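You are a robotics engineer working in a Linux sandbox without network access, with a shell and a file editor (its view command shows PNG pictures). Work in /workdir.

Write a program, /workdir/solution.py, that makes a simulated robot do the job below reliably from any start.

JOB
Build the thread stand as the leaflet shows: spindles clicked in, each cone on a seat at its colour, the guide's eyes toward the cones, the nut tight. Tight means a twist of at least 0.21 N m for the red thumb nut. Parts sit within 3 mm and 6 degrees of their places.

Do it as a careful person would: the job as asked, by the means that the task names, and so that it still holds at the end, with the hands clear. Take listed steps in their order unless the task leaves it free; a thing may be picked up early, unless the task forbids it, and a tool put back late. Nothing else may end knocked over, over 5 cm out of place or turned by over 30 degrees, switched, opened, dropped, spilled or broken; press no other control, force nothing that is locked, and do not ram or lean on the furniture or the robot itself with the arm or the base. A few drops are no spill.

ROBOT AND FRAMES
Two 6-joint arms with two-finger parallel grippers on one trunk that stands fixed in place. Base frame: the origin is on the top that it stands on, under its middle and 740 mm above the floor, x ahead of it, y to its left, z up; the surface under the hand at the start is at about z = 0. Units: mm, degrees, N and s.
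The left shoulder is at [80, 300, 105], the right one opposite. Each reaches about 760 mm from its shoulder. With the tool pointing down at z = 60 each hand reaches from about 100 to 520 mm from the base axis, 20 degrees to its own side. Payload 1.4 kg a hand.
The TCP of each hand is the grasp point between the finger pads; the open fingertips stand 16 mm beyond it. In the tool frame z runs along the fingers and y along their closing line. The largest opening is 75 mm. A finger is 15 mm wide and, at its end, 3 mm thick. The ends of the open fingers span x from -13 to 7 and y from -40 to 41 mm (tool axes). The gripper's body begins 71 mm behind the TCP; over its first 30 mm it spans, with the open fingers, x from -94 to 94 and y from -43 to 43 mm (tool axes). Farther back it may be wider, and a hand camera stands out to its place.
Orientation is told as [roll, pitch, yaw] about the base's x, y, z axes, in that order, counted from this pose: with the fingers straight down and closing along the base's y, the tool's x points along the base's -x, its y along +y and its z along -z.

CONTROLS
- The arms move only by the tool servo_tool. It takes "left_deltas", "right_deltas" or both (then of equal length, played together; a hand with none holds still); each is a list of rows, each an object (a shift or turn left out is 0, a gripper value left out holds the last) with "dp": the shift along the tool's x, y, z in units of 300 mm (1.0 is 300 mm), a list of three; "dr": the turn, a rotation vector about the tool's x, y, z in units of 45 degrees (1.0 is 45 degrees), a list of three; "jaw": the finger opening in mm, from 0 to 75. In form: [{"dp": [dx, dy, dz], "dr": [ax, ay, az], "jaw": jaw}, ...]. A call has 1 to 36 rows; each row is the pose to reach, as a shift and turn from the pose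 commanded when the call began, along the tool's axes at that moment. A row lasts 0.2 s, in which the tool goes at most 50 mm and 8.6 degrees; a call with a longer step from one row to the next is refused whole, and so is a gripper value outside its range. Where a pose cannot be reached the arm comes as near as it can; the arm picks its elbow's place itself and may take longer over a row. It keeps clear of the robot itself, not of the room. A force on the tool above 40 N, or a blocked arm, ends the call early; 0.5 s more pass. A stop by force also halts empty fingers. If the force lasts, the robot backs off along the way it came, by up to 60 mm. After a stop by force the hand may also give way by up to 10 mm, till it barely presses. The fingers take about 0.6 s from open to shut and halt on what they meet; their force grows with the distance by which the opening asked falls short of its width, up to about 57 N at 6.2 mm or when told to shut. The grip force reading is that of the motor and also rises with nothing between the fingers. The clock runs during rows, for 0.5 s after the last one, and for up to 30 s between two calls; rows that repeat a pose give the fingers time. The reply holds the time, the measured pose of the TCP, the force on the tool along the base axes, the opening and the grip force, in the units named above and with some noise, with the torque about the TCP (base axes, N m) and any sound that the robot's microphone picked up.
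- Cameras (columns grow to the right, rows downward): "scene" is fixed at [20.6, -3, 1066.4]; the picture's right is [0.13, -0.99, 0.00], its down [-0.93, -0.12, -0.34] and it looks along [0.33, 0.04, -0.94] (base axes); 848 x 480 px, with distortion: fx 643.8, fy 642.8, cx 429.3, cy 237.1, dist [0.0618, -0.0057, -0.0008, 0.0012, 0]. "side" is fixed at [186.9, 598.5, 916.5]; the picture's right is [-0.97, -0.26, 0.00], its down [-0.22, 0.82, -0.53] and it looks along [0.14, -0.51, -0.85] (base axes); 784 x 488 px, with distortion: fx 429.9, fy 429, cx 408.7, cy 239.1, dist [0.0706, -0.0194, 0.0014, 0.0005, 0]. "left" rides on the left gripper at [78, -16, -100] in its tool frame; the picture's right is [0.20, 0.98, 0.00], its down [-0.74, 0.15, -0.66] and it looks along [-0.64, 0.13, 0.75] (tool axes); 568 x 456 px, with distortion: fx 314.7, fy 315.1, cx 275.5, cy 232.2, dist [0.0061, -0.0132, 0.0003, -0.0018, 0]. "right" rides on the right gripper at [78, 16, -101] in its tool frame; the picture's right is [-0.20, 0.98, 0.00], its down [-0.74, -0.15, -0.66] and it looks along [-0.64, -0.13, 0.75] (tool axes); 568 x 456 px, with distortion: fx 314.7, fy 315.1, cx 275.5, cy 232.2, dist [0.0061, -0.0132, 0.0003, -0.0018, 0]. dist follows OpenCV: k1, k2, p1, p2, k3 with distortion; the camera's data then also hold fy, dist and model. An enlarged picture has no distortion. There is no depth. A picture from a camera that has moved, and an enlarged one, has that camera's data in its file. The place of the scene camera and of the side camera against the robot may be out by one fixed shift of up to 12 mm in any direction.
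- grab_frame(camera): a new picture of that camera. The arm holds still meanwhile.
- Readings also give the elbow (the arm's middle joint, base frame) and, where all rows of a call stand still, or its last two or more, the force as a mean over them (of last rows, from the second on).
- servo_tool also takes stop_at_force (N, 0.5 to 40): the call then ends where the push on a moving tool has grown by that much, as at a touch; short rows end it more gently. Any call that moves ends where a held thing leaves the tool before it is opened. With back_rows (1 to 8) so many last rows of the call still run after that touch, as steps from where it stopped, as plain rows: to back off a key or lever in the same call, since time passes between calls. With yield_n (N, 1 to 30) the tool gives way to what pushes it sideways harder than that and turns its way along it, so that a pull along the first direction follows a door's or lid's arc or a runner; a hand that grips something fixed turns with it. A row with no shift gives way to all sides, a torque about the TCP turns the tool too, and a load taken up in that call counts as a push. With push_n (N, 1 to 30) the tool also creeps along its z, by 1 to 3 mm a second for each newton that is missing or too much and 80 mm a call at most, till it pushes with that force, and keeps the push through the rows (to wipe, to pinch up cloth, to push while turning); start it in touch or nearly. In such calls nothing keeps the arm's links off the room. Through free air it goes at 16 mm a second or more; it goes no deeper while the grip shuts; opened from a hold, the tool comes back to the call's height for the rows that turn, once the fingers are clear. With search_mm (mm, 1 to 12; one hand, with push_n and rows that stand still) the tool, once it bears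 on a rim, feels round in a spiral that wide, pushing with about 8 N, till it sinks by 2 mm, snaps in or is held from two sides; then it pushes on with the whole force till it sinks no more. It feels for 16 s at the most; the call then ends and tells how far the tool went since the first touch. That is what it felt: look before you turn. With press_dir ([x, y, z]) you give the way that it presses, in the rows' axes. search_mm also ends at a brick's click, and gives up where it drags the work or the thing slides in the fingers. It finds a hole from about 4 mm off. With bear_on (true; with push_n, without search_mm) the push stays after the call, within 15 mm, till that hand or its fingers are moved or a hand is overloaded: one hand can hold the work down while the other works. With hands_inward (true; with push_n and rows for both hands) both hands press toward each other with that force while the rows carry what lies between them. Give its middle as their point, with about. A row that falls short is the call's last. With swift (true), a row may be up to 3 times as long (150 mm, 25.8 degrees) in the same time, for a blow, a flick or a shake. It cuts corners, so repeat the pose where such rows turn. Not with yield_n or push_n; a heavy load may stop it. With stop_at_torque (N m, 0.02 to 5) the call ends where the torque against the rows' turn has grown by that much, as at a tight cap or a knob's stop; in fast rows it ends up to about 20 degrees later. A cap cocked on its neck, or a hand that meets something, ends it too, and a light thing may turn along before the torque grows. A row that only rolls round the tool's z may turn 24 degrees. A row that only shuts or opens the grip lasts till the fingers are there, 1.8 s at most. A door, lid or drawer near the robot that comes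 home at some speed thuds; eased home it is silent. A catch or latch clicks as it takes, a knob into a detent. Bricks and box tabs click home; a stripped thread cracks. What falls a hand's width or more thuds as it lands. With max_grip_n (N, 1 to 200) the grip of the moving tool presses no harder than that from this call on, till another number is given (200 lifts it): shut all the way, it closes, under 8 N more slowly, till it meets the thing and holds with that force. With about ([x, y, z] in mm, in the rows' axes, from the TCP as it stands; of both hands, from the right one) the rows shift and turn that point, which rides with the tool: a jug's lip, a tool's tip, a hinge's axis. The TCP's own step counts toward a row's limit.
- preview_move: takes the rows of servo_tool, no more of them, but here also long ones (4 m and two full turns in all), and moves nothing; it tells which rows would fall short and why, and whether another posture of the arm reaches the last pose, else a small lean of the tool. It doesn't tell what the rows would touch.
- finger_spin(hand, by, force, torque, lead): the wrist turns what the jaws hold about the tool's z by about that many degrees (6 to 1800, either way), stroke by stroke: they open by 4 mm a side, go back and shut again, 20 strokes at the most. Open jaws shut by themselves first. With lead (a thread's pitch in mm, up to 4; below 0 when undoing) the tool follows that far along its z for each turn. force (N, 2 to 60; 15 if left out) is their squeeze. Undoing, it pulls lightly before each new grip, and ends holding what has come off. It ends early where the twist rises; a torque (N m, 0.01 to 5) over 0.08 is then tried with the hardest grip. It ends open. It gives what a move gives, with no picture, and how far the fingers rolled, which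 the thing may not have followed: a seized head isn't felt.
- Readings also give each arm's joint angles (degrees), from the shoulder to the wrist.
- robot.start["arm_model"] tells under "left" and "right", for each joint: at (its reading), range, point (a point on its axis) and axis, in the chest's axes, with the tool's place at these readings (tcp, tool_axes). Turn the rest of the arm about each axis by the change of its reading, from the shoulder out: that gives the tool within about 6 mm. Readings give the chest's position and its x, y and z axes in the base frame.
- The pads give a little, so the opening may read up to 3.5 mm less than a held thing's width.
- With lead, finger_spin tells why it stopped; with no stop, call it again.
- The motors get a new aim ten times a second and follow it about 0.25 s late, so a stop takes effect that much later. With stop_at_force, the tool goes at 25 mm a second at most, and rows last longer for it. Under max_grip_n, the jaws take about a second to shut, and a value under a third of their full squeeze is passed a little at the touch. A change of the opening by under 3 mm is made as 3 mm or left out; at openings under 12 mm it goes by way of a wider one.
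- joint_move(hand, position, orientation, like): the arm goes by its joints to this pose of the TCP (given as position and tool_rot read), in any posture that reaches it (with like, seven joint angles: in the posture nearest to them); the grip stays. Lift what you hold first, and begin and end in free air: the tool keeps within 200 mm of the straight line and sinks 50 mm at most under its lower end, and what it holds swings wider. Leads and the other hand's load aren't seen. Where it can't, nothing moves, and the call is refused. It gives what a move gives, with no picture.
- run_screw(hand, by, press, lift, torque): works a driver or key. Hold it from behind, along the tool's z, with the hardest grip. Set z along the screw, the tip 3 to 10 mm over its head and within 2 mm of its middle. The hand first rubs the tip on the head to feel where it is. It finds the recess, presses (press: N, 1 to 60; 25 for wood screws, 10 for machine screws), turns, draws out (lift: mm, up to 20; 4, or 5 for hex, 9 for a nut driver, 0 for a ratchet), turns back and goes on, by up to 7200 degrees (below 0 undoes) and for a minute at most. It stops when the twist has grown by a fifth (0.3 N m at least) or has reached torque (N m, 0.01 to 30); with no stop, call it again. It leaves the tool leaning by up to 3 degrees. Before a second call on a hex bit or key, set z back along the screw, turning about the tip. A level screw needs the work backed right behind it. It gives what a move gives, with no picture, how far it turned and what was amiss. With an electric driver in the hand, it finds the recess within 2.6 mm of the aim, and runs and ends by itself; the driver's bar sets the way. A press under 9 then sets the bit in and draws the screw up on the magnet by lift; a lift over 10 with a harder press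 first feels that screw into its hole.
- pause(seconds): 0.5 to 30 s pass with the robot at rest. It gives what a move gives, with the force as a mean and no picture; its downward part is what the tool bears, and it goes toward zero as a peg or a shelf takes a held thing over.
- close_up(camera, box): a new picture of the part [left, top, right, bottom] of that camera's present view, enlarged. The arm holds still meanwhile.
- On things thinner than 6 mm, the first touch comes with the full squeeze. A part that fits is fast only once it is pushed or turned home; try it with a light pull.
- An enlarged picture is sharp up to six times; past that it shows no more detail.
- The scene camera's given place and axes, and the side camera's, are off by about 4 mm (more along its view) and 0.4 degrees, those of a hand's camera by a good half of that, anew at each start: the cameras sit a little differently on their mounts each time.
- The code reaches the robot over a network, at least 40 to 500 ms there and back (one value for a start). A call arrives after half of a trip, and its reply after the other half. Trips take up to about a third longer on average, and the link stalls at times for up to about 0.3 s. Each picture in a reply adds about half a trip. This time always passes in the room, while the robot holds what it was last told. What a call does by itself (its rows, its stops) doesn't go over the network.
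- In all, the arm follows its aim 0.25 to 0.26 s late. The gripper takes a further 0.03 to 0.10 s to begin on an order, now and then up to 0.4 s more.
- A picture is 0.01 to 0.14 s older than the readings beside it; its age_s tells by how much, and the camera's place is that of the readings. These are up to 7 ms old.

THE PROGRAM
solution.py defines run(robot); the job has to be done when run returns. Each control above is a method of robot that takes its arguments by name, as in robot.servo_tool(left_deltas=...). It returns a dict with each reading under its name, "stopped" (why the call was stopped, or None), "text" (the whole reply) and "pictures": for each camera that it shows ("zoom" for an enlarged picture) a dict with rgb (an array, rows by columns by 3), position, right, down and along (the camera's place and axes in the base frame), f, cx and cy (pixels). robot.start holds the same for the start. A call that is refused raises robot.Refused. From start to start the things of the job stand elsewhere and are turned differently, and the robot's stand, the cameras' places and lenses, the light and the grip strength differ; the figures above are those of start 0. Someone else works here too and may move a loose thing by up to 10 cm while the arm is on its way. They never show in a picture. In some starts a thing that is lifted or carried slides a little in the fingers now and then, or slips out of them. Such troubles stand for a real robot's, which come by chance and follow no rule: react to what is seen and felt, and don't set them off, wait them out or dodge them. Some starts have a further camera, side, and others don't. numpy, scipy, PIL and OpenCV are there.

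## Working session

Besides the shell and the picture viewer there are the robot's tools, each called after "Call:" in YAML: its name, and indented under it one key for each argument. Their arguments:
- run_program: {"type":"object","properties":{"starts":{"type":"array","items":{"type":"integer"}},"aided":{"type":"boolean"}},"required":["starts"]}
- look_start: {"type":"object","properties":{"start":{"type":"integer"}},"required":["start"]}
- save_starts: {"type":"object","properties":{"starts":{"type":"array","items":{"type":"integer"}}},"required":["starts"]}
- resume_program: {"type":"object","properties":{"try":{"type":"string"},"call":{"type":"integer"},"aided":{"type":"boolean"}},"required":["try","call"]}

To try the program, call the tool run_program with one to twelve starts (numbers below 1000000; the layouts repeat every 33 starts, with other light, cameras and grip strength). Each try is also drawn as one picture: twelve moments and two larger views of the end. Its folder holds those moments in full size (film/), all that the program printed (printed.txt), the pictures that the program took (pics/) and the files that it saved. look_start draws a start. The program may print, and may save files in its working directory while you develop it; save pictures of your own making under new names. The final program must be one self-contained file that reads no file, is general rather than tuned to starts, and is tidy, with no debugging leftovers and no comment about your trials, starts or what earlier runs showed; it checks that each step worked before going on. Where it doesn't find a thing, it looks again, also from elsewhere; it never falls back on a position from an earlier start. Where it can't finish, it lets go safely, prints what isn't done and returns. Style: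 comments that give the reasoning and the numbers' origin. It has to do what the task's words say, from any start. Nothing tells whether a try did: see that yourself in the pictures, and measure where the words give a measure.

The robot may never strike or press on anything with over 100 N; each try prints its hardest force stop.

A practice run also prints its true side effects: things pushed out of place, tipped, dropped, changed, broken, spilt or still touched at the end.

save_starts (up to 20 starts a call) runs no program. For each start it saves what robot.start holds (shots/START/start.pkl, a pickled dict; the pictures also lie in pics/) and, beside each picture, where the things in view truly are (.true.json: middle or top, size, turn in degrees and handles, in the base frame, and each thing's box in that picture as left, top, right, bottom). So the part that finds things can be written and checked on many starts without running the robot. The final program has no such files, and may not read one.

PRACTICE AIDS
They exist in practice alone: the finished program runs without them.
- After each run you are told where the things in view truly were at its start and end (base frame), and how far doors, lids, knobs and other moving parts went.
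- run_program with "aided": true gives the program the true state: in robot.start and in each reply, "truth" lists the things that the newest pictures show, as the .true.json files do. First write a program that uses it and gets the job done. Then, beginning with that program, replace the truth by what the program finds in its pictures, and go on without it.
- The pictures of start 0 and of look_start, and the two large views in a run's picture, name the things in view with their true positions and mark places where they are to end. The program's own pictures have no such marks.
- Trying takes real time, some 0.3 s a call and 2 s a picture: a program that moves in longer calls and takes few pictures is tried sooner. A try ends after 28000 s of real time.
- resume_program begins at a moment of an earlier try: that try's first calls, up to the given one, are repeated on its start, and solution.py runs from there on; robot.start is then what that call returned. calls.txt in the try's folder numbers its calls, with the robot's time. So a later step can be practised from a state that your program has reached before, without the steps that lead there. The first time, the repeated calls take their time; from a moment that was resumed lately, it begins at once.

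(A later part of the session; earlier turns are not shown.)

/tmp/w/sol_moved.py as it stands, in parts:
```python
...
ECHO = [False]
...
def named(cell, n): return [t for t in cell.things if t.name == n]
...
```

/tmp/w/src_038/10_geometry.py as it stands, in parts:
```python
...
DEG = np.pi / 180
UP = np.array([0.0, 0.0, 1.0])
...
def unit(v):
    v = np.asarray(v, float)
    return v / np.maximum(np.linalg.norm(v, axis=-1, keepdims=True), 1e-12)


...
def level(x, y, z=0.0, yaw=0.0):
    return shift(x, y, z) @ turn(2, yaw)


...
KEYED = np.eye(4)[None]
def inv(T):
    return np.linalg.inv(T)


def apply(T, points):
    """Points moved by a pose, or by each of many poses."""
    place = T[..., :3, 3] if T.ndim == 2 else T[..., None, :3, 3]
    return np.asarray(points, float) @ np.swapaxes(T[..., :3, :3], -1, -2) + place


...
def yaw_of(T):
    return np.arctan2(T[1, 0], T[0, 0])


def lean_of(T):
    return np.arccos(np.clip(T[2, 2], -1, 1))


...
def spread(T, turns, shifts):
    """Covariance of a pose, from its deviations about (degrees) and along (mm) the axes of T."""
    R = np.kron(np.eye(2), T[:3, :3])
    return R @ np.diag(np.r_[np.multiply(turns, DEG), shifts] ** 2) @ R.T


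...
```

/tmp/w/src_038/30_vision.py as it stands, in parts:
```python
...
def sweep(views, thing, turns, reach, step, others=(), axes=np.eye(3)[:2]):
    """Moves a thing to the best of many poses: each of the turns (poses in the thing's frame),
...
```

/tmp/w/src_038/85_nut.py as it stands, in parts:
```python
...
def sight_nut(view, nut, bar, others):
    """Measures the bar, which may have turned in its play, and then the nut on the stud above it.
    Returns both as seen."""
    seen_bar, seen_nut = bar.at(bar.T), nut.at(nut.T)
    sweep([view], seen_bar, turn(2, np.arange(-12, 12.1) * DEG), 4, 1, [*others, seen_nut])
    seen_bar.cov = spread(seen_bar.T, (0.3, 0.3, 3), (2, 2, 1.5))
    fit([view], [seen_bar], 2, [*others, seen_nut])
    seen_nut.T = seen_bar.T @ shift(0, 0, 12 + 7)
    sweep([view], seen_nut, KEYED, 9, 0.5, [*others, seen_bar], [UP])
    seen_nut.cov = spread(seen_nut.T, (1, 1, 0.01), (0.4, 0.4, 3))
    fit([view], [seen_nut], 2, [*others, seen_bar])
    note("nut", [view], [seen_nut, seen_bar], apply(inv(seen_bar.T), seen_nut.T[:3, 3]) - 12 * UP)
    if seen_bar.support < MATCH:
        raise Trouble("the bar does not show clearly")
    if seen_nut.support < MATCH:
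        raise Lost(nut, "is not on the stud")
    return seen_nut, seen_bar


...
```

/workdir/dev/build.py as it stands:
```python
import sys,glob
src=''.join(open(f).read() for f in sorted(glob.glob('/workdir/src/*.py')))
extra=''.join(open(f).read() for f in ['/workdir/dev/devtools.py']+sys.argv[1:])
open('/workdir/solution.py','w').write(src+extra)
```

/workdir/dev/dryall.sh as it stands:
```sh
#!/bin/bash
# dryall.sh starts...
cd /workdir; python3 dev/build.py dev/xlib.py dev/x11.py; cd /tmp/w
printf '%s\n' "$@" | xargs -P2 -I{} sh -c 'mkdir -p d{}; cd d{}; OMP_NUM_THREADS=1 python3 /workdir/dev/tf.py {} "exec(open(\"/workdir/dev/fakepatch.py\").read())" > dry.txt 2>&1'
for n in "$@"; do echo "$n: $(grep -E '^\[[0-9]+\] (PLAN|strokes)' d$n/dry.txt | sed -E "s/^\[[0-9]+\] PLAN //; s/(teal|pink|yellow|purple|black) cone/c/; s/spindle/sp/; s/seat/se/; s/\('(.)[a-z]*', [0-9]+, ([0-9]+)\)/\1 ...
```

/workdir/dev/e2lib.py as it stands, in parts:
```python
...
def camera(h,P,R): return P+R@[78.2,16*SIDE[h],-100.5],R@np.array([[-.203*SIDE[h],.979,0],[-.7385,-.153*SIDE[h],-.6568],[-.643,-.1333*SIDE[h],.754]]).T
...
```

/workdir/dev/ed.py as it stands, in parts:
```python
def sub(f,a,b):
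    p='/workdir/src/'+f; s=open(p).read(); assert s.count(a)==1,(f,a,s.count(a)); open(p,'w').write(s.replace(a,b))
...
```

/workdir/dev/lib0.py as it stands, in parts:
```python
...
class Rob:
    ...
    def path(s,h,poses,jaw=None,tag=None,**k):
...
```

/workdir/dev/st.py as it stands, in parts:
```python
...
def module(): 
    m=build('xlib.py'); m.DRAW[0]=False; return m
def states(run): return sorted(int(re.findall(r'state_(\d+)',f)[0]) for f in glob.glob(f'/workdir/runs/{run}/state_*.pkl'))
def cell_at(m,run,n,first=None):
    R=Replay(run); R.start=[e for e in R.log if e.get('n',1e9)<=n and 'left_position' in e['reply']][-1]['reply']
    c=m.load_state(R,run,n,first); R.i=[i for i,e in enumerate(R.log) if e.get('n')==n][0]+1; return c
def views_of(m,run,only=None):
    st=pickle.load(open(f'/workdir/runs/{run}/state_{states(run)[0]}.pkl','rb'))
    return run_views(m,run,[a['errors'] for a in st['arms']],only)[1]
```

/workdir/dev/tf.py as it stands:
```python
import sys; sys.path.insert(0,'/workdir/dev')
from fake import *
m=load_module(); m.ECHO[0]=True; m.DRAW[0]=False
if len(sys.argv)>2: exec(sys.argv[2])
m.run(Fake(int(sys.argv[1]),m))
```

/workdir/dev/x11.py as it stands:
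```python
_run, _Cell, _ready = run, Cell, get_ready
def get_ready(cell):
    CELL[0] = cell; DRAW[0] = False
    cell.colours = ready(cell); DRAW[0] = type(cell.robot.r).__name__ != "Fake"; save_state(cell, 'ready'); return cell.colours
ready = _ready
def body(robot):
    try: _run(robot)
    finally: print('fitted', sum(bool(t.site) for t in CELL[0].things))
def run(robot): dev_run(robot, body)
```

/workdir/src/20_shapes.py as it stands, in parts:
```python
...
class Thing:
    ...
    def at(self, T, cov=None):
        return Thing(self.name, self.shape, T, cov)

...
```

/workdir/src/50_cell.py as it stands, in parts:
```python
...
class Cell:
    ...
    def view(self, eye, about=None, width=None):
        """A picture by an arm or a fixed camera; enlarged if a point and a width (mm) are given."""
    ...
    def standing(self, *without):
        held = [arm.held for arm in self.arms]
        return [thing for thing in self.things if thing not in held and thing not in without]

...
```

```bash
cd /workdir; grep -n -E "^\[[0-9]+\] (nut |TROUBLE|REFOUND|PLAN turn)" runs/038_start61/notes.txt | cut -c1-250; (bash dev/dryall.sh 27 28 30 0 > /tmp/w/dry1.txt 2>&1 &) ; ls shots | tr '\n' ' '
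```

```text
400:[717] nut <nut [ 305.5 -208.7  189.7] lean 0.6 yaw 164.1 sup 0.91/75> <bar [ 305.4 -208.9  170.8] lean 0.1 yaw 164.2 sup 0.87/114> [-0.05 -0.27  6.91] ov_084.jpg
422:[739] nut <nut [ 305.4 -208.2  186.9] lean 0.5 yaw 155.3 sup 0.99/79> <bar [ 305.3 -208.3  170.7] lean 0.2 yaw 155.3 sup 0.88/138> [-0.03 -0.1   4.21] ov_085.jpg
444:[761] nut <nut [ 305.7 -208.2  184.4] lean 0.4 yaw 154.2 sup 0.99/79> <bar [ 305.6 -208.1  170.6] lean 0.2 yaw 154.2 sup 0.82/120> [-0.09 -0.02  1.79] ov_086.jpg
456:[774] nut <nut [ 305.9 -207.7  183.5] lean 0.4 yaw 156.2 sup 0.96/78> <bar [ 305.8 -207.6  170.7] lean 0.3 yaw 156.2 sup 0.79/106> [-0.11  0.01  0.86] ov_087.jpg
460:[778] nut <nut [ 305.5 -208.   183.7] lean 0.4 yaw 162.5 sup 0.94/76> <bar [ 305.5 -207.8  170.7] lean 0.2 yaw 162.5 sup 0.76/93> [-0.05  0.08  0.99] ov_088.jpg
461:[779] PLAN turn bar 5.07 [np.float64(1.3), np.float64(1.7), np.float64(2.0)]
466:[792] nut <nut [ 306.  -207.8  183. ] lean 0.6 yaw 166.4 sup 0.94/74> <bar [ 306.4 -208.1  169.5] lean 1.9 yaw 166.4 sup 0.50/65> [ 0.06 -0.04  1.51] ov_091.jpg
482:[812] nut <nut [ 304.  -206.3  183.5] lean 1.2 yaw 159.0 sup 0.27/21> <bar [ 304.4 -206.4  169.5] lean 1.7 yaw 159.0 sup 0.68/126> [-0.04  0.05  1.99] ov_092.jpg
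483:[812] TROUBLE the nut is not on the stud ell, part, *of_shape(cell, BAR))
503:[840] REFOUND <nut [ 305.7 -208.1  184. ] lean 0.0 yaw 163.5 sup 0.76/330> [-0.27 -0.29  0.98] ov_093.jpg
506:[844] nut <nut [ 305.4 -208.3  183.9] lean 0.4 yaw 159.0 sup 0.85/79> <bar [ 305.8 -208.3  170.8] lean 1.9 yaw 159.0 sup 0.58/121> [-0.1   0.21  1.13] ov_094.jpg
510:[849] nut <nut [ 303.4 -208.5  184. ] lean 0.5 yaw 161.7 sup 0.76/74> <bar [ 303.6 -208.4  171.4] lean 1.6 yaw 161.7 sup 0.64/106> [-0.14  0.16  0.63] ov_095.jpg
514:[853] nut <nut [ 304.8 -208.3  183.6] lean 0.6 yaw 166.4 sup 0.79/76> <bar [ 305.1 -208.5  170.9] lean 1.5 yaw 166.4 sup 0.64/99> [ 0.01 -0.08  0.73] ov_096.jpg
527:[869] nut <nut [ 306.9 -208.7  183.4] lean 0.2 yaw 161.2 sup 0.86/83> <bar [ 307.1 -209.   171.2] lean 0.8 yaw 161.2 sup 0.65/96> [ 0.08 -0.22  0.25] ov_097.jpg
0 1 10 11 12 13 14 15 16 17 18 19 2 20 21 22 23 24 25 26 27 28 29 3 30 31 32 33 34 35 36 37 39 4 6 7 8 9 
```

```bash
cd /workdir/runs/038_start61; python3 -c "
import cv2,numpy as np
ims=[cv2.imread(f'ov_{k:03d}.jpg') for k in (88,91,92,97)]
ims=[cv2.resize(i,(720,int(720*i.shape[0]/i.shape[1])),interpolation=cv2.INTER_AREA) for i in ims]
cv2.imwrite('/tmp/w/m.png',np.vstack([np.hstack(ims[:2]),np.hstack(ims[2:])]))"
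```

```text
(no output)
```

View /tmp/w/m.png

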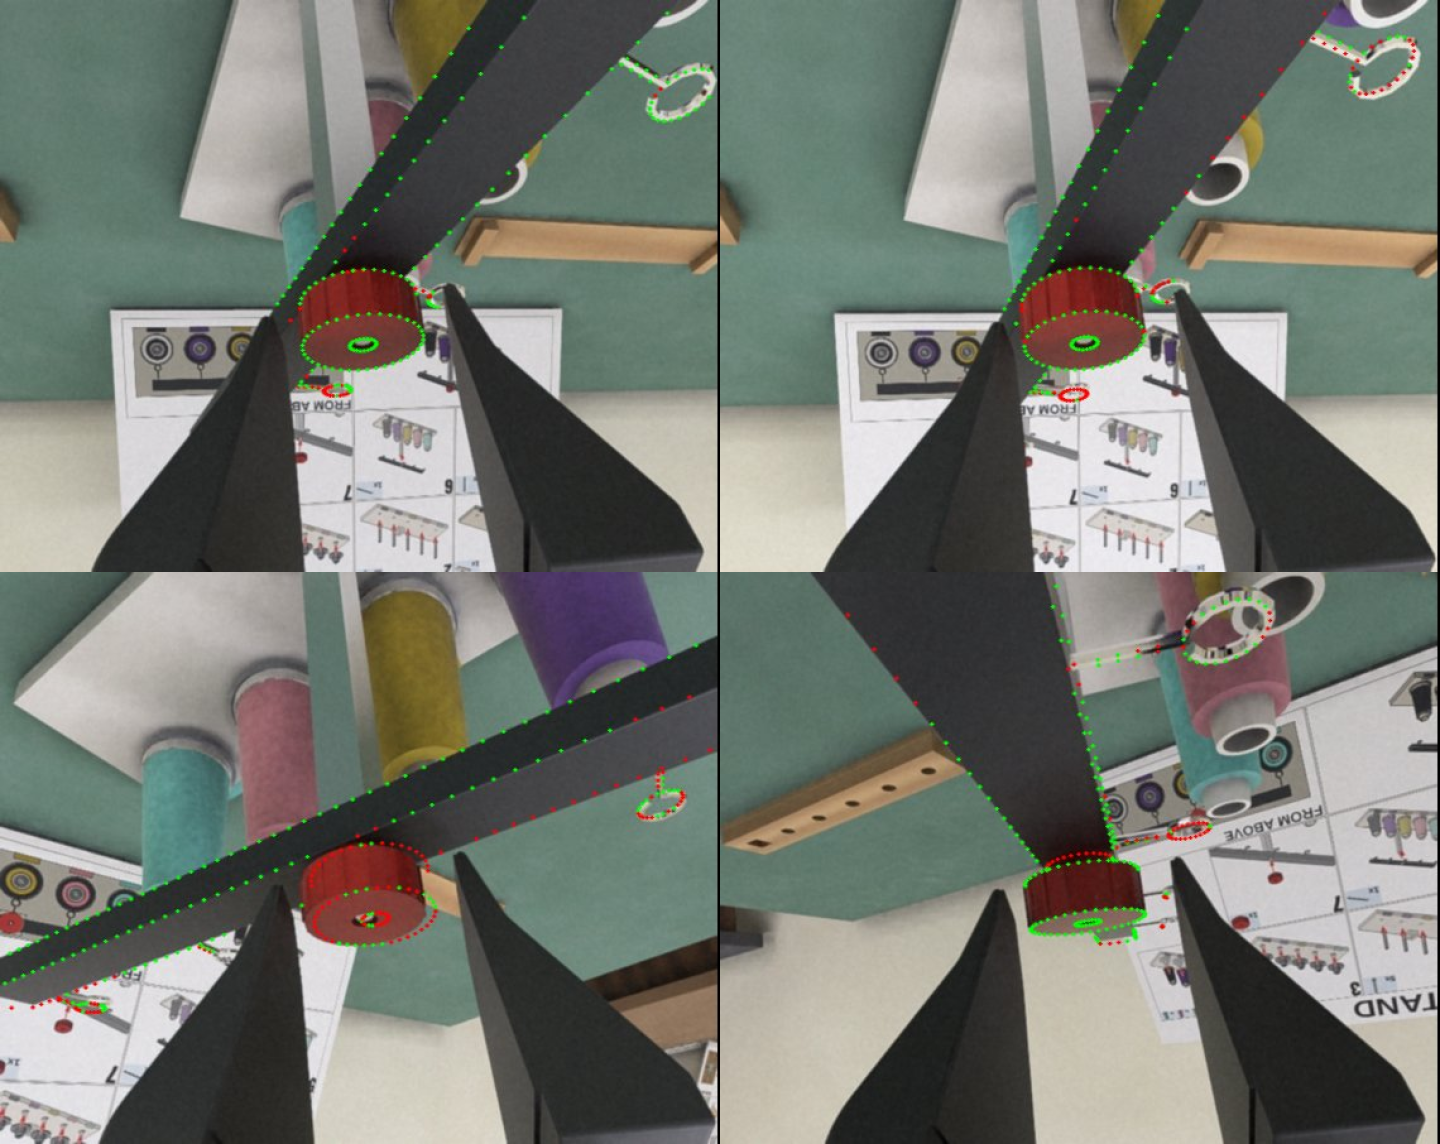

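```bash
cd /workdir; cat /tmp/w/m1.py | head -30; sed -n '/^def sweep/,/^def /p;/^def across_sight/,/^def /p' src/30_vision.py; cat /tmp/w/dry1.txt
```

```text
import sys; sys.path.insert(0,'/workdir/dev')
from st import *
import time
m=module(); m.ECHO[0]=False; DEG=m.DEG; np.set_printoptions(precision=1,suppress=True)
for run in sys.argv[1:]:
    P={}
    for l in open(f'/workdir/runs/{run}/notes.txt'):
        if '] measure <' in l: P[int(l[1:l.index(']')])]=(l.split('<')[1].split(' [')[0],np.array([float(x) for x in l.split(' [')[1].split(']')[0].split()]),float(l.split('mm[')[1].split(']')[0].split()[2]))
    V=views_of(m,run,set(P)); out=[]; t0=time.time()
    for n,(name,p,old) in P.items():
        c=cell_at(m,run,min(s for s in states(run) if s>=n))
        part=min([t for t in c.things if t.name==name],key=lambda t:np.linalg.norm(t.T[:2,3]-p[:2]))
        c.view=lambda *a: V[n]
        try: h=m.measure(c,None,part,part.site)
        except m.Trouble as x: h=np.nan
        hyp=[l for l in m.LINES if ' hyp ' in l][-1]; s=re.findall(r'sup ([\d.]+)',hyp)
        out.append(f"{name.split()[-1][:4]}@{n} {old:.1f}>{h:.1f} ({s[0]},{s[1]}@{float(hyp.split()[-1]):.0f})")
    print(run,f'{(time.time()-t0)/len(P):.1f}s',' | '.join(out),flush=True)
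def sweep(views, thing, turns, reach, step, others=(), axes=np.eye(3)[:2]):
    """Moves a thing to the best of many poses: each of the turns (poses in the thing's frame),
    shifted by up to reach along the axes. Returns the share of its outline that found edges."""
    ticks = np.arange(-(reach // step), reach // step + 1) * step
    shifts = np.array(list(itertools.product(ticks, repeat=len(axes)))) @ np.asarray(axes)
    best = (-1.0, thing.T)
    for T in [thing.T @ change for change in turns]:
        total, count = np.zeros(len(shifts)), 0
        for view in views:
            points, _, normals, _ = view.outline(thing.at(T), [o for o in others if o is not thing])
            keep = slice(None, None, len(points) // 120 + 1)
            points, normals = points[keep], normals[keep]
            if len(points) < 10:
                continue
            maps = view.edge_maps(int(np.ceil(0.5 * step * view.scale(points.mean(0)))))
            bins = np.round(np.arctan2(normals[:, 1], normals[:, 0]) / np.pi * 8).astype(int) % 8
            pixels = view.project(points + shifts[:, None])
            u, v = np.moveaxis(np.clip(pixels + 0.5, 0, view.lens.size - 1).astype(int), -1, 0)
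            total += np.where(view.lens.holds(pixels), maps[bins, v, u], 0.25).sum(1, float)
            count += len(points)
        # Where the edges leave a choice, as along a bar, the smaller shift wins.
        scores = total / max(count, 1) - 0.02 * (shifts ** 2).sum(1) / reach ** 2
        if scores.max() > best[0]:
            best = (scores.max(), shift(shifts[scores.argmax()]) @ T)
    thing.T = best[1]
    return best[0]


def home_in(views, thing, reach, others):
def across_sight(view, point):
    """Two directions square to the line of sight."""
    ray = unit(point - view.camera.T[:3, 3])
    first = unit(np.cross(view.camera.T[:3, 1], ray))
    return np.array([first, np.cross(ray, first)])


def align(views, things, point, reach, others):
```

```bash
cd /workdir; python3 - <<'E'
import sys; sys.path.insert(0,'dev')
from ed import *
sub('85_nut.py',"""    seen_bar, seen_nut = bar.at(bar.T), nut.at(nut.T)
""","""    seen_bar, seen_nut = bar.at(level(*bar.T[:3, 3], yaw_of(bar.T))), nut.at(nut.T)
""")
sub('85_nut.py',"spread(seen_bar.T, (0.3, 0.3, 3), (2, 2, 1.5))","spread(seen_bar.T, (0.6, 0.6, 3), (2, 2, 1.5))")
sub('85_nut.py',"""    sweep([view], seen_nut, KEYED, 9, 0.5, [*others, seen_bar], [UP])
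""","""    sideways = unit(np.cross(UP, seen_nut.T[:3, 3] - view.camera.T[:3, 3]))
    sweep([view], seen_nut, KEYED, 9, 0.5, [*others, seen_bar], [UP, sideways / 2])
""")
E
cat > /tmp/w/n1.py <<'E'
import sys; sys.path.insert(0,'/workdir/dev')
from st import *
m=module(); m.ECHO[0]=False; DEG=m.DEG; np.set_printoptions(precision=1,suppress=True)
for run in sys.argv[1:]:
    P={}
    for l in open(f'/workdir/runs/{run}/notes.txt'):
        if '] nut <' in l:
            a=re.findall(r'<\w+ \[([^\]]*)\] lean (\S+) yaw (\S+) sup ([\d.]+)',l); P[int(l[1:l.index(']')])]=(a,float(l.split('> [')[-1].split(']')[0].split()[2]))
    if not P: continue
    V=views_of(m,run,set(P)); out=[]
    c=cell_at(m,run,max(s for s in states(run) if s<=min(P)))
    nut,=m.named(c,'nut'); bar,=m.named(c,'bar')
    for n,(a,h) in P.items():
        try:
            sn,sb=m.sight_nut(V[n],nut,bar,c.standing(nut,bar)); bar.T=sb.T; nut.T=m.level(*sn.T[:3,3],0)
            out.append(f"{a[0][3][1:]}/{a[1][3][1:]} h{h:.1f} y{float(a[1][2]):.1f} > {sn.support:.2f}/{sb.support:.2f} h{m.apply(m.inv(sb.T),sn.T[:3,3])[2]-12:.1f} dy{m.yaw_of(sb.T)/DEG-float(a[1][2]):.1f} l{m.lean_of(sb.T)/DEG:.1f}")
        except m.Trouble as x: out.append(str(x))
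    print(run,' | '.join(out),flush=True)
E
python3 /tmp/w/n1.py 038_start61 038_start60 038_start65 038_start58 037_start48 037_start52; cat /tmp/w/dry1.txt
```

```text
038_start61 .91/.87 h6.9 y164.2 > 0.90/0.85 h6.9 dy-0.0 l0.1 | .99/.88 h4.2 y155.3 > 0.99/0.90 h4.3 dy-0.0 l0.3 | .99/.82 h1.8 y154.2 > 0.97/0.82 h1.8 dy-0.0 l0.2 | .96/.79 h0.9 y156.2 > 0.96/0.80 h0.9 dy0.0 l0.3 | .94/.76 h1.0 y162.5 > 0.94/0.76 h0.9 dy0.0 l0.1 | .94/.50 h1.5 y166.4 > 0.95/0.81 h0.7 dy0.9 l0.0 | .27/.68 h2.0 y159.0 > 0.93/0.89 h0.8 dy2.0 l0.1 | .85/.58 h1.1 y159.0 > 0.85/0.88 h0.9 dy2.0 l0.2 | .76/.64 h0.6 y161.7 > 0.85/0.83 h0.8 dy2.0 l0.1 | .79/.64 h0.7 y166.4 > 0.81/0.82 h1.0 dy1.5 l0.2 | .86/.65 h0.2 y161.2 > 0.85/0.76 h0.8 dy-0.0 l0.2
038_start60 .88/.91 h6.7 y-87.2 > 0.87/0.90 h6.7 dy-0.1 l0.3 | .87/.88 h4.2 y-95.0 > 0.87/0.88 h4.2 dy0.0 l0.2 | .86/.90 h1.7 y-97.2 > 0.87/0.87 h1.7 dy-0.0 l0.3 | .80/.86 h0.8 y-93.7 > 0.80/0.87 h0.8 dy-0.0 l0.1 | .83/.81 h0.9 y-86.9 > 0.84/0.82 h0.9 dy-0.0 l0.1 | .82/.77 h1.0 y-83.1 > 0.80/0.83 h1.0 dy0.1 l0.2 | .82/.75 h0.7 y-89.7 > 0.85/0.80 h0.8 dy0.2 l0.1 | .81/.78 h0.8 y-87.2 > 0.86/0.82 h0.8 dy0.0 l0.1
038_start65 .95/.85 h7.0 y95.3 > 0.95/0.78 h6.9 dy0.0 l0.1 | .93/.86 h4.2 y87.9 > 0.90/0.86 h4.3 dy-0.1 l0.3 | .89/.88 h1.7 y87.2 > 0.89/0.90 h1.7 dy0.0 l0.3 | .92/.82 h0.9 y87.9 > 0.92/0.79 h0.8 dy-0.0 l0.1 | .95/.76 h1.0 y94.8 > 0.93/0.89 h1.1 dy0.2 l0.1 | .88/.82 h0.7 y101.3 > 0.89/0.82 h0.8 dy0.1 l0.2 | .88/.94 h0.7 y97.8 > 0.90/0.93 h0.7 dy-0.0 l0.3
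038_start58 .84/.90 h6.8 y-84.6 > 0.85/0.90 h6.8 dy-0.0 l0.2 | .89/.90 h4.3 y-93.2 > 0.89/0.90 h4.3 dy0.0 l0.3 | .85/.90 h1.8 y-93.6 > 0.84/0.87 h1.7 dy0.0 l0.2 | .83/.88 h0.8 y-90.5 > 0.84/0.86 h0.7 dy0.0 l0.2 | .86/.83 h1.0 y-84.1 > 0.85/0.83 h0.9 dy0.0 l0.2 | .87/.80 h0.8 y-79.9 > 0.87/0.81 h0.8 dy0.1 l0.1 | .84/.86 h0.7 y-87.1 > 0.85/0.89 h0.7 dy0.1 l0.2 | .84/.87 h0.7 y-84.4 > 0.83/0.86 h0.7 dy-0.0 l0.2
037_start48 .99/.88 h6.5 y-92.1 > 0.97/0.88 h6.5 dy0.0 l0.1 | .95/.88 h4.2 y-101.1 > 0.95/0.89 h4.2 dy-0.0 l0.2 | .94/.86 h1.7 y-96.5 > 0.94/0.86 h1.7 dy0.0 l0.2 | .96/.88 h0.8 y-99.4 > 0.95/0.88 h0.8 dy-0.0 l0.1 | .96/.85 h0.9 y-93.3 > 0.96/0.84 h0.7 dy-0.6 l0.6 | .93/.89 h0.6 y-86.9 > 0.93/0.89 h0.6 dy0.1 l0.1 | .93/.81 h0.7 y-93.7 > 0.93/0.82 h0.7 dy0.0 l0.0 | .95/.82 h0.7 y-93.8 > 0.95/0.82 h0.7 dy0.0 l0.1 | .97/.79 h0.7 y-91.5 > 0.96/0.79 h0.7 dy-0.0 l0.1
037_start52 .94/.81 h6.6 y-75.5 > 0.94/0.81 h6.6 dy0.0 l0.1 | .88/.82 h4.0 y-83.9 > 0.88/0.82 h4.0 dy-0.0 l0.1 | .88/.80 h1.5 y-83.8 > 0.86/0.80 h1.5 dy-0.0 l0.1 | .95/.78 h0.6 y-81.1 > 0.95/0.79 h0.6 dy-0.0 l0.1 | .90/.80 h0.7 y-75.2 > 0.90/0.81 h0.7 dy0.0 l0.1 | .95/.78 h0.6 y-69.7 > 0.99/0.80 h0.6 dy-0.4 l0.1 | .97/.79 h0.7 y-76.3 > 0.95/0.80 h0.7 dy0.0 l0.1 | .95/.80 h0.7 y-74.7 > 0.95/0.80 h0.7 dy-0.0 l0.2
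```

```bash
cd /workdir; while pgrep -f dev/tf.py >/dev/null; do sleep 5; done; cat /tmp/w/dry1.txt
```

```text
27: stage nut inf 2.0 150. -60.|sp 1.6 r30|sp 0.6 r10|sp 0.9 r20|sp 0.5 r10|sp 5.1 r60|se 1.7 l10|se 1.7 r10|se 2.1 r20|se 1.7 r10|se 2.4 r20|c 1.3 l15|c 0.3 l35|c 0.0 l25|c 0.0 l25|c 0.0 r25|mast 1.0 r30|relay bar 10.9 5.9 'left' 360. 420.|bar 3.0 l41|nut 1.7 l32|strokes l 360.0 450.0|turn bar 6 np.float64(2.0), np.float64(2.0), np.float64(2.3)| fitted 18 calls 700 clock 1100 real 219 cpu 190 
28: sp 0.8 r20|sp 0.8 r20|sp 5.0 r50|sp 0.8 r20|sp 0.7 r20|se 2.1 r20|se 2.0 r10|se 1.8 r10|se 1.7 r10|se 1.7 r10|c 0.0 r25|c 0.0 r25|c 0.0 r25|c 0.1 r25|c 2.2 l35|mast 2.7 r40|bar 6.3 r41|nut 3.3 r38|strokes r 172.5 262.5|turn bar 6 np.float64(1.3), np.float64(1.8), np.float64(2.0)| fitted 18 calls 744 clock 1135 real 115 cpu 93 
30: sp 0.8 r20|sp 0.9 r20|sp 0.8 r10|sp 0.6 r10|sp 6.5 r50|se 2.1 r20|se 2.1 r10|se 1.7 r10|se 2.2 r20|se 6.0 r15|c 0.0 l25|c 0.0 l25|c 0.0 l25|c 0.0 l25|c 0.2 l25|mast 0.0 r20|bar 2.1 l25|nut 1.8 l32|strokes l 282.5 372.5|turn bar 6 np.float64(1.5), np.float64(1.7), np.float64(1.7)| fitted 18 calls 723 clock 1103 real 126 cpu 112 
0: stage nut inf 2.1  300. -540.|sp 0.7 r10|sp 1.6 r30|sp 0.5 r10|sp 0.8 r20|sp 5.0 r60|se 1.9 r10|se 2.6 l30|se 1.7 r10|se 2.4 r20|se 2.2 r20|c 0.9 l35|c 0.0 l25|c 0.0 l25|c 0.0 l25|c 0.0 l25|mast 0.9 r30|bar 4.4 l41|nut 1.8 r32|strokes r 87.5 177.5|turn bar 6 np.float64(2.0), np.float64(2.2), np.float64(2.9)| fitted 18 calls 734 clock 1126 real 144 cpu 140 
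```

```bash
cd /workdir; python3 dev/build.py dev/xlib.py dev/x11.py; cp -r src /tmp/w/src_041; cat dev/x11.py
```

```text
_run, _Cell, _ready = run, Cell, get_ready
def get_ready(cell):
    CELL[0] = cell; DRAW[0] = False
    cell.colours = ready(cell); DRAW[0] = type(cell.robot.r).__name__ != "Fake"; save_state(cell, 'ready'); return cell.colours
ready = _ready
def body(robot):
    try: _run(robot)
    finally: print('fitted', sum(bool(t.site) for t in CELL[0].things))
def run(robot): dev_run(robot, body)
```

Call:
run_program:
  starts: [96,94,98,93,69,72,76,81]

```text
start 96: the program ran to its end; ended at 1587 s after 781 calls; force stops 0; side effects: none; picture: runs/041_start96/film.png
truly, at the start (base frame, mm): thread stand base middle [258.0, 32.0, 20.0], turned -15.0 degrees; grey cone seat middle [276.0, -184.0, 17.0], turned 89.0 degrees; teal thread cone middle [276.0, 565.0, 50.0], turned -22.0 degrees; grey cone seat middle [182.0, -241.0, 17.0], turned -166.0 degrees; pink thread cone middle [416.0, 362.0, 50.0], turned -81.0 degrees; grey cone seat middle [155.0, -349.0, 17.0], turned -77.0 degrees; yellow thread cone middle [297.0, 341.0, 50.0], turned -2.0 degrees; grey cone seat middle [378.0, -183.0, 17.0], turned 104.0 degrees; purple thread cone middle [356.0, 519.0, 50.0], turned 177.0 degrees; grey cone seat middle [379.0, -303.0, 17.0], turned 162.0 degrees; black thread cone middle [280.0, 429.0, 50.0], turned 65.0 degrees; square mast middle [485.0, -315.0, 104.0], turned -90.0 degrees; thread guide bar middle [381.0, 228.0, 10.0], turned 14.0 degrees; steel spindle middle [485.0, -105.0, 57.0], turned 90.0 degrees; steel spindle middle [485.0, -147.0, 57.0], turned 90.0 degrees; steel spindle middle [485.0, -189.0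, 57.0], turned 90.0 degrees
truly, at the end (base frame, mm): thread stand base middle [258.0, 32.0, 20.0], turned -15.0 degrees; grey cone seat middle [252.0, 11.0, 38.0], turned 105.0 degrees; teal thread cone middle [113.0, 49.0, 75.0], turned -148.0 degrees; grey cone seat middle [182.0, 29.0, 38.0], turned -138.0 degrees; pink thread cone middle [182.0, 30.0, 75.0], turned -150.0 degrees; grey cone seat middle [113.0, 48.0, 38.0], turned -14.0 degrees; yellow thread cone middle [252.0, 12.0, 75.0], turned -61.0 degrees; grey cone seat middle [322.0, -7.0, 38.0], turned 132.0 degrees; purple thread cone middle [321.0, -6.0, 75.0], turned 96.0 degrees; grey cone seat middle [391.0, -26.0, 38.0], turned -167.0 degrees; black thread cone middle [390.0, -25.0, 75.0], turned -10.0 degrees; square mast middle [268.0, 70.0, 103.0], turned -18.0 degrees; thread guide bar middle [265.0, 58.0, 177.0], turned -17.0 degrees; steel spindle middle [392.0, -27.0, 55.0], turned 60.0 degrees; steel spindle middle [252.0, 10.0, 55.0], turned 105.0 degrees; steel spindle middle [183.0, 29.0, 55.0], turned 120.0 degrees
Trouble: the teal cone has slipped out of the fingers.
The thread stand is built.
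fitted 18
calls 781 clock 1587 real 2185 cpu 222

start 94: the program ran to its end; ended at 1518 s after 735 calls; force stops 0; side effects: none; picture: runs/041_start94/film.png
truly, at the start (base frame, mm): thread stand base middle [313.0, -166.0, 20.0], turned 164.0 degrees; grey cone seat middle [249.0, -439.0, 17.0], turned 78.0 degrees; teal thread cone middle [208.0, 194.0, 50.0], turned 41.0 degrees; grey cone seat middle [130.0, -441.0, 17.0], turned 152.0 degrees; pink thread cone middle [325.0, 33.0, 50.0], turned -10.0 degrees; grey cone seat middle [269.0, -636.0, 17.0], turned 1.0 degrees; yellow thread cone middle [236.0, 21.0, 50.0], turned -72.0 degrees; grey cone seat middle [369.0, -387.0, 17.0], turned 80.0 degrees; purple thread cone middle [404.0, 51.0, 50.0], turned 166.0 degrees; grey cone seat middle [387.0, -505.0, 17.0], turned 153.0 degrees; black thread cone middle [95.0, 33.0, 50.0], turned 137.0 degrees; square mast middle [485.0, -615.0, 104.0], turned -90.0 degrees; thread guide bar middle [547.0, -23.0, 6.0], turned -89.0 degrees; steel spindle middle [485.0, -405.0, 57.0], turned 90.0 degrees; steel spindle middle [485.0, -447.0, 57.0], turned 90.0 degrees; steel spindle middle [485.0, -489.0, 57.0], turned 90.0 degrees
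truly, at the end (base frame, mm): thread stand base middle [313.0, -166.0, 20.0], turned 164.0 degrees; grey cone seat middle [250.0, -124.0, 38.0], turned 168.0 degrees; teal thread cone middle [455.0, -186.0, 75.0], turned -20.0 degrees; grey cone seat middle [181.0, -104.0, 38.0], turned -133.0 degrees; pink thread cone middle [387.0, -165.0, 75.0], turned -52.0 degrees; grey cone seat middle [388.0, -165.0, 38.0], turned 103.0 degrees; yellow thread cone middle [318.0, -145.0, 75.0], turned -122.0 degrees; grey cone seat middle [319.0, -145.0, 38.0], turned 137.0 degrees; purple thread cone middle [250.0, -123.0, 75.0], turned 132.0 degrees; grey cone seat middle [457.0, -186.0, 38.0], turned -161.0 degrees; black thread cone middle [181.0, -104.0, 75.0], turned -159.0 degrees; square mast middle [302.0, -204.0, 103.0], turned -108.0 degrees; thread guide bar middle [306.0, -192.0, 177.0], turned 162.0 degrees; steel spindle middle [458.0, -186.0, 55.0], turned 118.0 degrees; steel spindle middle [319.0, -145.0, 55.0], turned 133.0 degrees; steel spindle middle [250.0, -124.0, 55.0], turned 148.0 degrees
The thread stand is built.
fitted 18
calls 735 clock 1518 real 2078 cpu 209

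start 98: the program ran to its end; ended at 1948 s after 825 calls; force stops 0; side effects: none; picture: runs/041_start98/film.png
truly, at the start (base frame, mm): thread stand base middle [246.0, -5.0, 20.0], turned 97.0 degrees; grey cone seat middle [160.0, -270.0, 17.0], turned 147.0 degrees; teal thread cone middle [318.0, 427.0, 50.0], turned 26.0 degrees; grey cone seat middle [272.0, -344.0, 17.0], turned 60.0 degrees; pink thread cone middle [372.0, 233.0, 50.0], turned 121.0 degrees; grey cone seat middle [255.0, -447.0, 17.0], turned 67.0 degrees; yellow thread cone middle [76.0, 151.0, 50.0], turned -110.0 degrees; grey cone seat middle [414.0, -257.0, 17.0], turned -148.0 degrees; purple thread cone middle [405.0, 372.0, 50.0], turned 13.0 degrees; grey cone seat middle [397.0, -390.0, 17.0], turned 87.0 degrees; black thread cone middle [213.0, 304.0, 50.0], turned -149.0 degrees; square mast middle [485.0, -415.0, 104.0], turned -90.0 degrees; thread guide bar middle [495.0, 275.0, 20.0], turned 88.0 degrees; steel spindle middle [485.0, -205.0, 57.0], turned 90.0 degrees; steel spindle middle [485.0, -247.0, 57.0], turned 90.0 degrees; steel spindle middle [485.0, -289.0, 57.0], turned 90.0 degrees
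truly, at the end (base frame, mm): thread stand base middle [246.0, -5.0, 20.0], turned 97.0 degrees; grey cone seat middle [258.0, 69.0, 38.0], turned -11.0 degrees; teal thread cone middle [285.0, -144.0, 75.0], turned -67.0 degrees; grey cone seat middle [268.0, -2.0, 38.0], turned 108.0 degrees; pink thread cone middle [275.0, -72.0, 75.0], turned 66.0 degrees; grey cone seat middle [248.0, 141.0, 38.0], turned 165.0 degrees; yellow thread cone middle [267.0, -1.0, 75.0], turned -118.0 degrees; grey cone seat middle [286.0, -145.0, 38.0], turned -128.0 degrees; purple thread cone middle [257.0, 70.0, 75.0], turned -49.0 degrees; grey cone seat middle [276.0, -73.0, 38.0], turned 170.0 degrees; black thread cone middle [248.0, 142.0, 75.0], turned 143.0 degrees; square mast middle [206.0, -10.0, 103.0], turned 6.0 degrees; thread guide bar middle [219.0, -9.0, 177.0], turned 95.0 degrees; steel spindle middle [286.0, -145.0, 55.0], turned 82.0 degrees; steel spindle middle [277.0, -74.0, 55.0], turned 97.0 degrees; steel spindle middle [249.0, 140.0, 55.0], turned 172.0 degrees
Trouble: the base and the rack are not to be seen.
Trouble: the base and the rack are not to be seen.
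Trouble: the base and the rack are not to be seen.
The thread stand is built.
fitted 18
calls 825 clock 1948 real 2585 cpu 404

start 93: the program ran to its end; ended at 2216 s after 938 calls; force stops 0; side effects: none; picture: runs/041_start93/film.png
truly, at the start (base frame, mm): thread stand base middle [344.0, 21.0, 20.0], turned -87.0 degrees; grey cone seat middle [162.0, -161.0, 17.0], turned -97.0 degrees; teal thread cone middle [136.0, 397.0, 50.0], turned 153.0 degrees; grey cone seat middle [292.0, -376.0, 17.0], turned 71.0 degrees; pink thread cone middle [445.0, 313.0, 50.0], turned -71.0 degrees; grey cone seat middle [298.0, -525.0, 17.0], turned -103.0 degrees; yellow thread cone middle [151.0, 209.0, 50.0], turned 105.0 degrees; grey cone seat middle [304.0, -288.0, 17.0], turned -12.0 degrees; purple thread cone middle [364.0, 372.0, 50.0], turned 161.0 degrees; grey cone seat middle [394.0, -377.0, 17.0], turned 26.0 degrees; black thread cone middle [363.0, 280.0, 50.0], turned 98.0 degrees; square mast middle [485.0, -415.0, 104.0], turned -90.0 degrees; thread guide bar middle [533.0, 159.0, 19.0], turned 89.0 degrees; steel spindle middle [485.0, -205.0, 57.0], turned 90.0 degrees; steel spindle middle [485.0, -247.0, 57.0], turned 90.0 degrees; steel spindle middle [485.0, -289.0, 57.0], turned 90.0 degrees
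truly, at the end (base frame, mm): thread stand base middle [344.0, 21.0, 20.0], turned -87.0 degrees; grey cone seat middle [321.0, 20.0, 38.0], turned -51.0 degrees; teal thread cone middle [314.0, 164.0, 75.0], turned 33.0 degrees; grey cone seat middle [314.0, 164.0, 38.0], turned 172.0 degrees; pink thread cone middle [320.0, 91.0, 75.0], turned -119.0 degrees; grey cone seat middle [325.0, -52.0, 38.0], turned -61.0 degrees; yellow thread cone middle [319.0, 19.0, 75.0], turned 85.0 degrees; grey cone seat middle [329.0, -123.0, 38.0], turned 20.0 degrees; purple thread cone middle [324.0, -51.0, 75.0], turned 82.0 degrees; grey cone seat middle [318.0, 92.0, 38.0], turned 98.0 degrees; black thread cone middle [328.0, -123.0, 75.0], turned 41.0 degrees; square mast middle [384.0, 23.0, 103.0], turned -89.0 degrees; thread guide bar middle [371.0, 23.0, 177.0], turned -88.0 degrees; steel spindle middle [314.0, 164.0, 55.0], turned 154.0 degrees; steel spindle middle [329.0, -124.0, 55.0], turned 77.0 degrees; steel spindle middle [318.0, 92.0, 55.0], turned 168.0 degrees
Trouble: the seat is not where it was.
Trouble: the bar has slipped out of the fingers.
Trouble: the bar has slipped out of the fingers.
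The thread stand is built.
fitted 18
calls 938 clock 2215 real 2725 cpu 326

start 69: the program ran to its end; ended at 1720 s after 860 calls; force stops 0; side effects: none; picture: runs/041_start69/film.png
truly, at the start (base frame, mm): thread stand base middle [257.0, -206.0, 20.0], turned 90.0 degrees; grey cone seat middle [186.0, -443.0, 17.0], turned 93.0 degrees; teal thread cone middle [320.0, 325.0, 50.0], turned 137.0 degrees; grey cone seat middle [100.0, -494.0, 17.0], turned -150.0 degrees; pink thread cone middle [355.0, 57.0, 50.0], turned -98.0 degrees; grey cone seat middle [211.0, -647.0, 17.0], turned 125.0 degrees; yellow thread cone middle [148.0, 65.0, 50.0], turned 34.0 degrees; grey cone seat middle [336.0, -450.0, 17.0], turned 168.0 degrees; purple thread cone middle [331.0, 191.0, 50.0], turned -111.0 degrees; grey cone seat middle [425.0, -536.0, 17.0], turned -83.0 degrees; black thread cone middle [258.0, 109.0, 50.0], turned -23.0 degrees; square mast middle [485.0, -615.0, 104.0], turned -90.0 degrees; thread guide bar middle [417.0, -203.0, 6.0], turned 79.0 degrees; steel spindle middle [485.0, -405.0, 57.0], turned 90.0 degrees; steel spindle middle [485.0, -447.0, 57.0], turned 90.0 degrees; steel spindle middle [485.0, -489.0, 57.0], turned 90.0 degrees
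truly, at the end (base frame, mm): thread stand base middle [257.0, -206.0, 20.0], turned 90.0 degrees; grey cone seat middle [278.0, -206.0, 38.0], turned 178.0 degrees; teal thread cone middle [278.0, -349.0, 75.0], turned 24.0 degrees; grey cone seat middle [279.0, -62.0, 38.0], turned -30.0 degrees; pink thread cone middle [277.0, -278.0, 75.0], turned -156.0 degrees; grey cone seat middle [279.0, -134.0, 38.0], turned -123.0 degrees; yellow thread cone middle [277.0, -207.0, 75.0], turned -38.0 degrees; grey cone seat middle [278.0, -349.0, 38.0], turned 150.0 degrees; purple thread cone middle [278.0, -133.0, 75.0], turned -159.0 degrees; grey cone seat middle [278.0, -278.0, 38.0], turned -69.0 degrees; black thread cone middle [278.0, -62.0, 75.0], turned -48.0 degrees; square mast middle [217.0, -206.0, 103.0], turned -92.0 degrees; thread guide bar middle [230.0, -206.0, 177.0], turned 89.0 degrees; steel spindle middle [279.0, -350.0, 55.0], turned 75.0 degrees; steel spindle middle [279.0, -278.0, 55.0], turned 90.0 degrees; steel spindle middle [279.0, -206.0, 55.0], turned 119.0 degrees
Trouble: the spindle has not clicked in.
Trouble: the pink cone has slipped out of the fingers.
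The thread stand is built.
fitted 18
calls 860 clock 1720 real 2284 cpu 226

start 72: the program ran to its end; ended at 1791 s after 826 calls; force stops 0; side effects: none; picture: runs/041_start72/film.png
truly, at the start (base frame, mm): thread stand base middle [348.0, -80.0, 20.0], turned -95.0 degrees; grey cone seat middle [189.0, -339.0, 17.0], turned 7.0 degrees; teal thread cone middle [184.0, 319.0, 50.0], turned -77.0 degrees; grey cone seat middle [281.0, -384.0, 17.0], turned 144.0 degrees; pink thread cone middle [329.0, 172.0, 50.0], turned -156.0 degrees; grey cone seat middle [150.0, -502.0, 17.0], turned -20.0 degrees; yellow thread cone middle [183.0, 82.0, 50.0], turned -25.0 degrees; grey cone seat middle [397.0, -331.0, 17.0], turned 62.0 degrees; purple thread cone middle [307.0, 320.0, 50.0], turned -37.0 degrees; grey cone seat middle [281.0, -492.0, 17.0], turned -118.0 degrees; black thread cone middle [236.0, 206.0, 50.0], turned -134.0 degrees; square mast middle [485.0, -515.0, 104.0], turned -90.0 degrees; thread guide bar middle [487.0, 150.0, 20.0], turned -90.0 degrees; steel spindle middle [485.0, -305.0, 57.0], turned 90.0 degrees; steel spindle middle [485.0, -347.0, 57.0], turned 90.0 degrees; steel spindle middle [485.0, -389.0, 57.0], turned 90.0 degrees
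truly, at the end (base frame, mm): thread stand base middle [348.0, -80.0, 20.0], turned -95.0 degrees; grey cone seat middle [325.0, -78.0, 38.0], turned 82.0 degrees; teal thread cone middle [337.0, 65.0, 75.0], turned -129.0 degrees; grey cone seat middle [319.0, -149.0, 38.0], turned -175.0 degrees; pink thread cone middle [331.0, -5.0, 75.0], turned 164.0 degrees; grey cone seat middle [331.0, -6.0, 38.0], turned 115.0 degrees; yellow thread cone middle [325.0, -79.0, 75.0], turned -23.0 degrees; grey cone seat middle [313.0, -222.0, 38.0], turned 82.0 degrees; purple thread cone middle [318.0, -149.0, 75.0], turned -132.0 degrees; grey cone seat middle [338.0, 65.0, 38.0], turned -29.0 degrees; black thread cone middle [312.0, -222.0, 75.0], turned 180.0 degrees; square mast middle [388.0, -83.0, 103.0], turned -97.0 degrees; thread guide bar middle [375.0, -81.0, 177.0], turned -97.0 degrees; steel spindle middle [314.0, -221.0, 55.0], turned 131.0 degrees; steel spindle middle [320.0, -150.0, 55.0], turned 130.0 degrees; steel spindle middle [326.0, -78.0, 55.0], turned 145.0 degrees
Trouble: the bar has slipped out of the fingers.
The thread stand is built.
fitted 18
calls 826 clock 1791 real 2411 cpu 291

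start 76: the program ran to its end; ended at 1697 s after 787 calls; force stops 0; side effects: none; picture: runs/041_start76/film.png
truly, at the start (base frame, mm): thread stand base middle [246.0, 100.0, 20.0], turned 4.0 degrees; grey cone seat middle [305.0, -143.0, 17.0], turned 67.0 degrees; teal thread cone middle [186.0, 454.0, 50.0], turned 7.0 degrees; grey cone seat middle [269.0, -240.0, 17.0], turned 160.0 degrees; pink thread cone middle [347.0, 243.0, 50.0], turned 61.0 degrees; grey cone seat middle [141.0, -366.0, 17.0], turned -11.0 degrees; yellow thread cone middle [243.0, 290.0, 50.0], turned 10.0 degrees; grey cone seat middle [392.0, -87.0, 17.0], turned -96.0 degrees; purple thread cone middle [370.0, 366.0, 50.0], turned 148.0 degrees; grey cone seat middle [409.0, -236.0, 17.0], turned 118.0 degrees; black thread cone middle [308.0, 483.0, 50.0], turned 82.0 degrees; square mast middle [485.0, -315.0, 104.0], turned -90.0 degrees; thread guide bar middle [511.0, 431.0, 19.0], turned 97.0 degrees; steel spindle middle [485.0, -105.0, 57.0], turned 90.0 degrees; steel spindle middle [485.0, -147.0, 57.0], turned 90.0 degrees; steel spindle middle [485.0, -189.0, 57.0], turned 90.0 degrees
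truly, at the end (base frame, mm): thread stand base middle [246.0, 100.0, 20.0], turned 4.0 degrees; grey cone seat middle [175.0, 74.0, 38.0], turned 102.0 degrees; teal thread cone middle [104.0, 70.0, 75.0], turned -139.0 degrees; grey cone seat middle [246.0, 78.0, 38.0], turned -122.0 degrees; pink thread cone middle [174.0, 75.0, 75.0], turned -2.0 degrees; grey cone seat middle [104.0, 69.0, 38.0], turned -35.0 degrees; yellow thread cone middle [247.0, 78.0, 75.0], turned -54.0 degrees; grey cone seat middle [390.0, 89.0, 38.0], turned -92.0 degrees; purple thread cone middle [317.0, 84.0, 75.0], turned 101.0 degrees; grey cone seat middle [318.0, 84.0, 38.0], turned 152.0 degrees; black thread cone middle [389.0, 90.0, 75.0], turned 10.0 degrees; square mast middle [243.0, 140.0, 103.0], turned 3.0 degrees; thread guide bar middle [244.0, 128.0, 177.0], turned 3.0 degrees; steel spindle middle [391.0, 88.0, 55.0], turned 79.0 degrees; steel spindle middle [319.0, 83.0, 55.0], turned 80.0 degrees; steel spindle middle [247.0, 78.0, 55.0], turned 109.0 degrees
Trouble: the seat is not where it was.
The thread stand is built.
fitted 18
calls 787 clock 1697 real 2307 cpu 271

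start 81: the program ran to its end; ended at 1903 s after 951 calls; force stops 0; side effects: none; picture: runs/041_start81/film.png
truly, at the start (base frame, mm): thread stand base middle [367.0, -105.0, 20.0], turned -91.0 degrees; grey cone seat middle [162.0, -281.0, 17.0], turned -67.0 degrees; teal thread cone middle [365.0, 418.0, 50.0], turned 144.0 degrees; grey cone seat middle [242.0, -444.0, 17.0], turned 114.0 degrees; pink thread cone middle [327.0, 169.0, 50.0], turned -173.0 degrees; grey cone seat middle [249.0, -589.0, 17.0], turned -126.0 degrees; yellow thread cone middle [202.0, 10.0, 50.0], turned -54.0 degrees; grey cone seat middle [334.0, -354.0, 17.0], turned -174.0 degrees; purple thread cone middle [374.0, 263.0, 50.0], turned -172.0 degrees; grey cone seat middle [434.0, -586.0, 17.0], turned 21.0 degrees; black thread cone middle [111.0, 163.0, 50.0], turned 62.0 degrees; square mast middle [485.0, -515.0, 104.0], turned -90.0 degrees; thread guide bar middle [474.0, 256.0, 12.0], turned 102.0 degrees; steel spindle middle [485.0, -305.0, 57.0], turned 90.0 degrees; steel spindle middle [485.0, -347.0, 57.0], turned 90.0 degrees; steel spindle middle [485.0, -389.0, 57.0], turned 90.0 degrees
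truly, at the end (base frame, mm): thread stand base middle [367.0, -105.0, 20.0], turned -91.0 degrees; grey cone seat middle [345.0, -32.0, 38.0], turned 127.0 degrees; teal thread cone middle [346.0, 41.0, 75.0], turned 79.0 degrees; grey cone seat middle [344.0, -105.0, 38.0], turned -172.0 degrees; pink thread cone middle [345.0, -31.0, 75.0], turned 149.0 degrees; grey cone seat middle [343.0, -177.0, 38.0], turned -52.0 degrees; yellow thread cone middle [343.0, -106.0, 75.0], turned -77.0 degrees; grey cone seat middle [342.0, -249.0, 38.0], turned -160.0 degrees; purple thread cone middle [343.0, -175.0, 75.0], turned 131.0 degrees; grey cone seat middle [346.0, 40.0, 38.0], turned 93.0 degrees; black thread cone middle [341.0, -249.0, 75.0], turned -26.0 degrees; square mast middle [407.0, -105.0, 103.0], turned -92.0 degrees; thread guide bar middle [394.0, -105.0, 177.0], turned -92.0 degrees; steel spindle middle [343.0, -249.0, 55.0], turned 60.0 degrees; steel spindle middle [344.0, -177.0, 55.0], turned 134.0 degrees; steel spindle middle [345.0, -105.0, 55.0], turned 149.0 degrees
Trouble: the nut does not go in.
The thread stand is built.
fitted 18
calls 951 clock 1902 real 2750 cpu 272
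```

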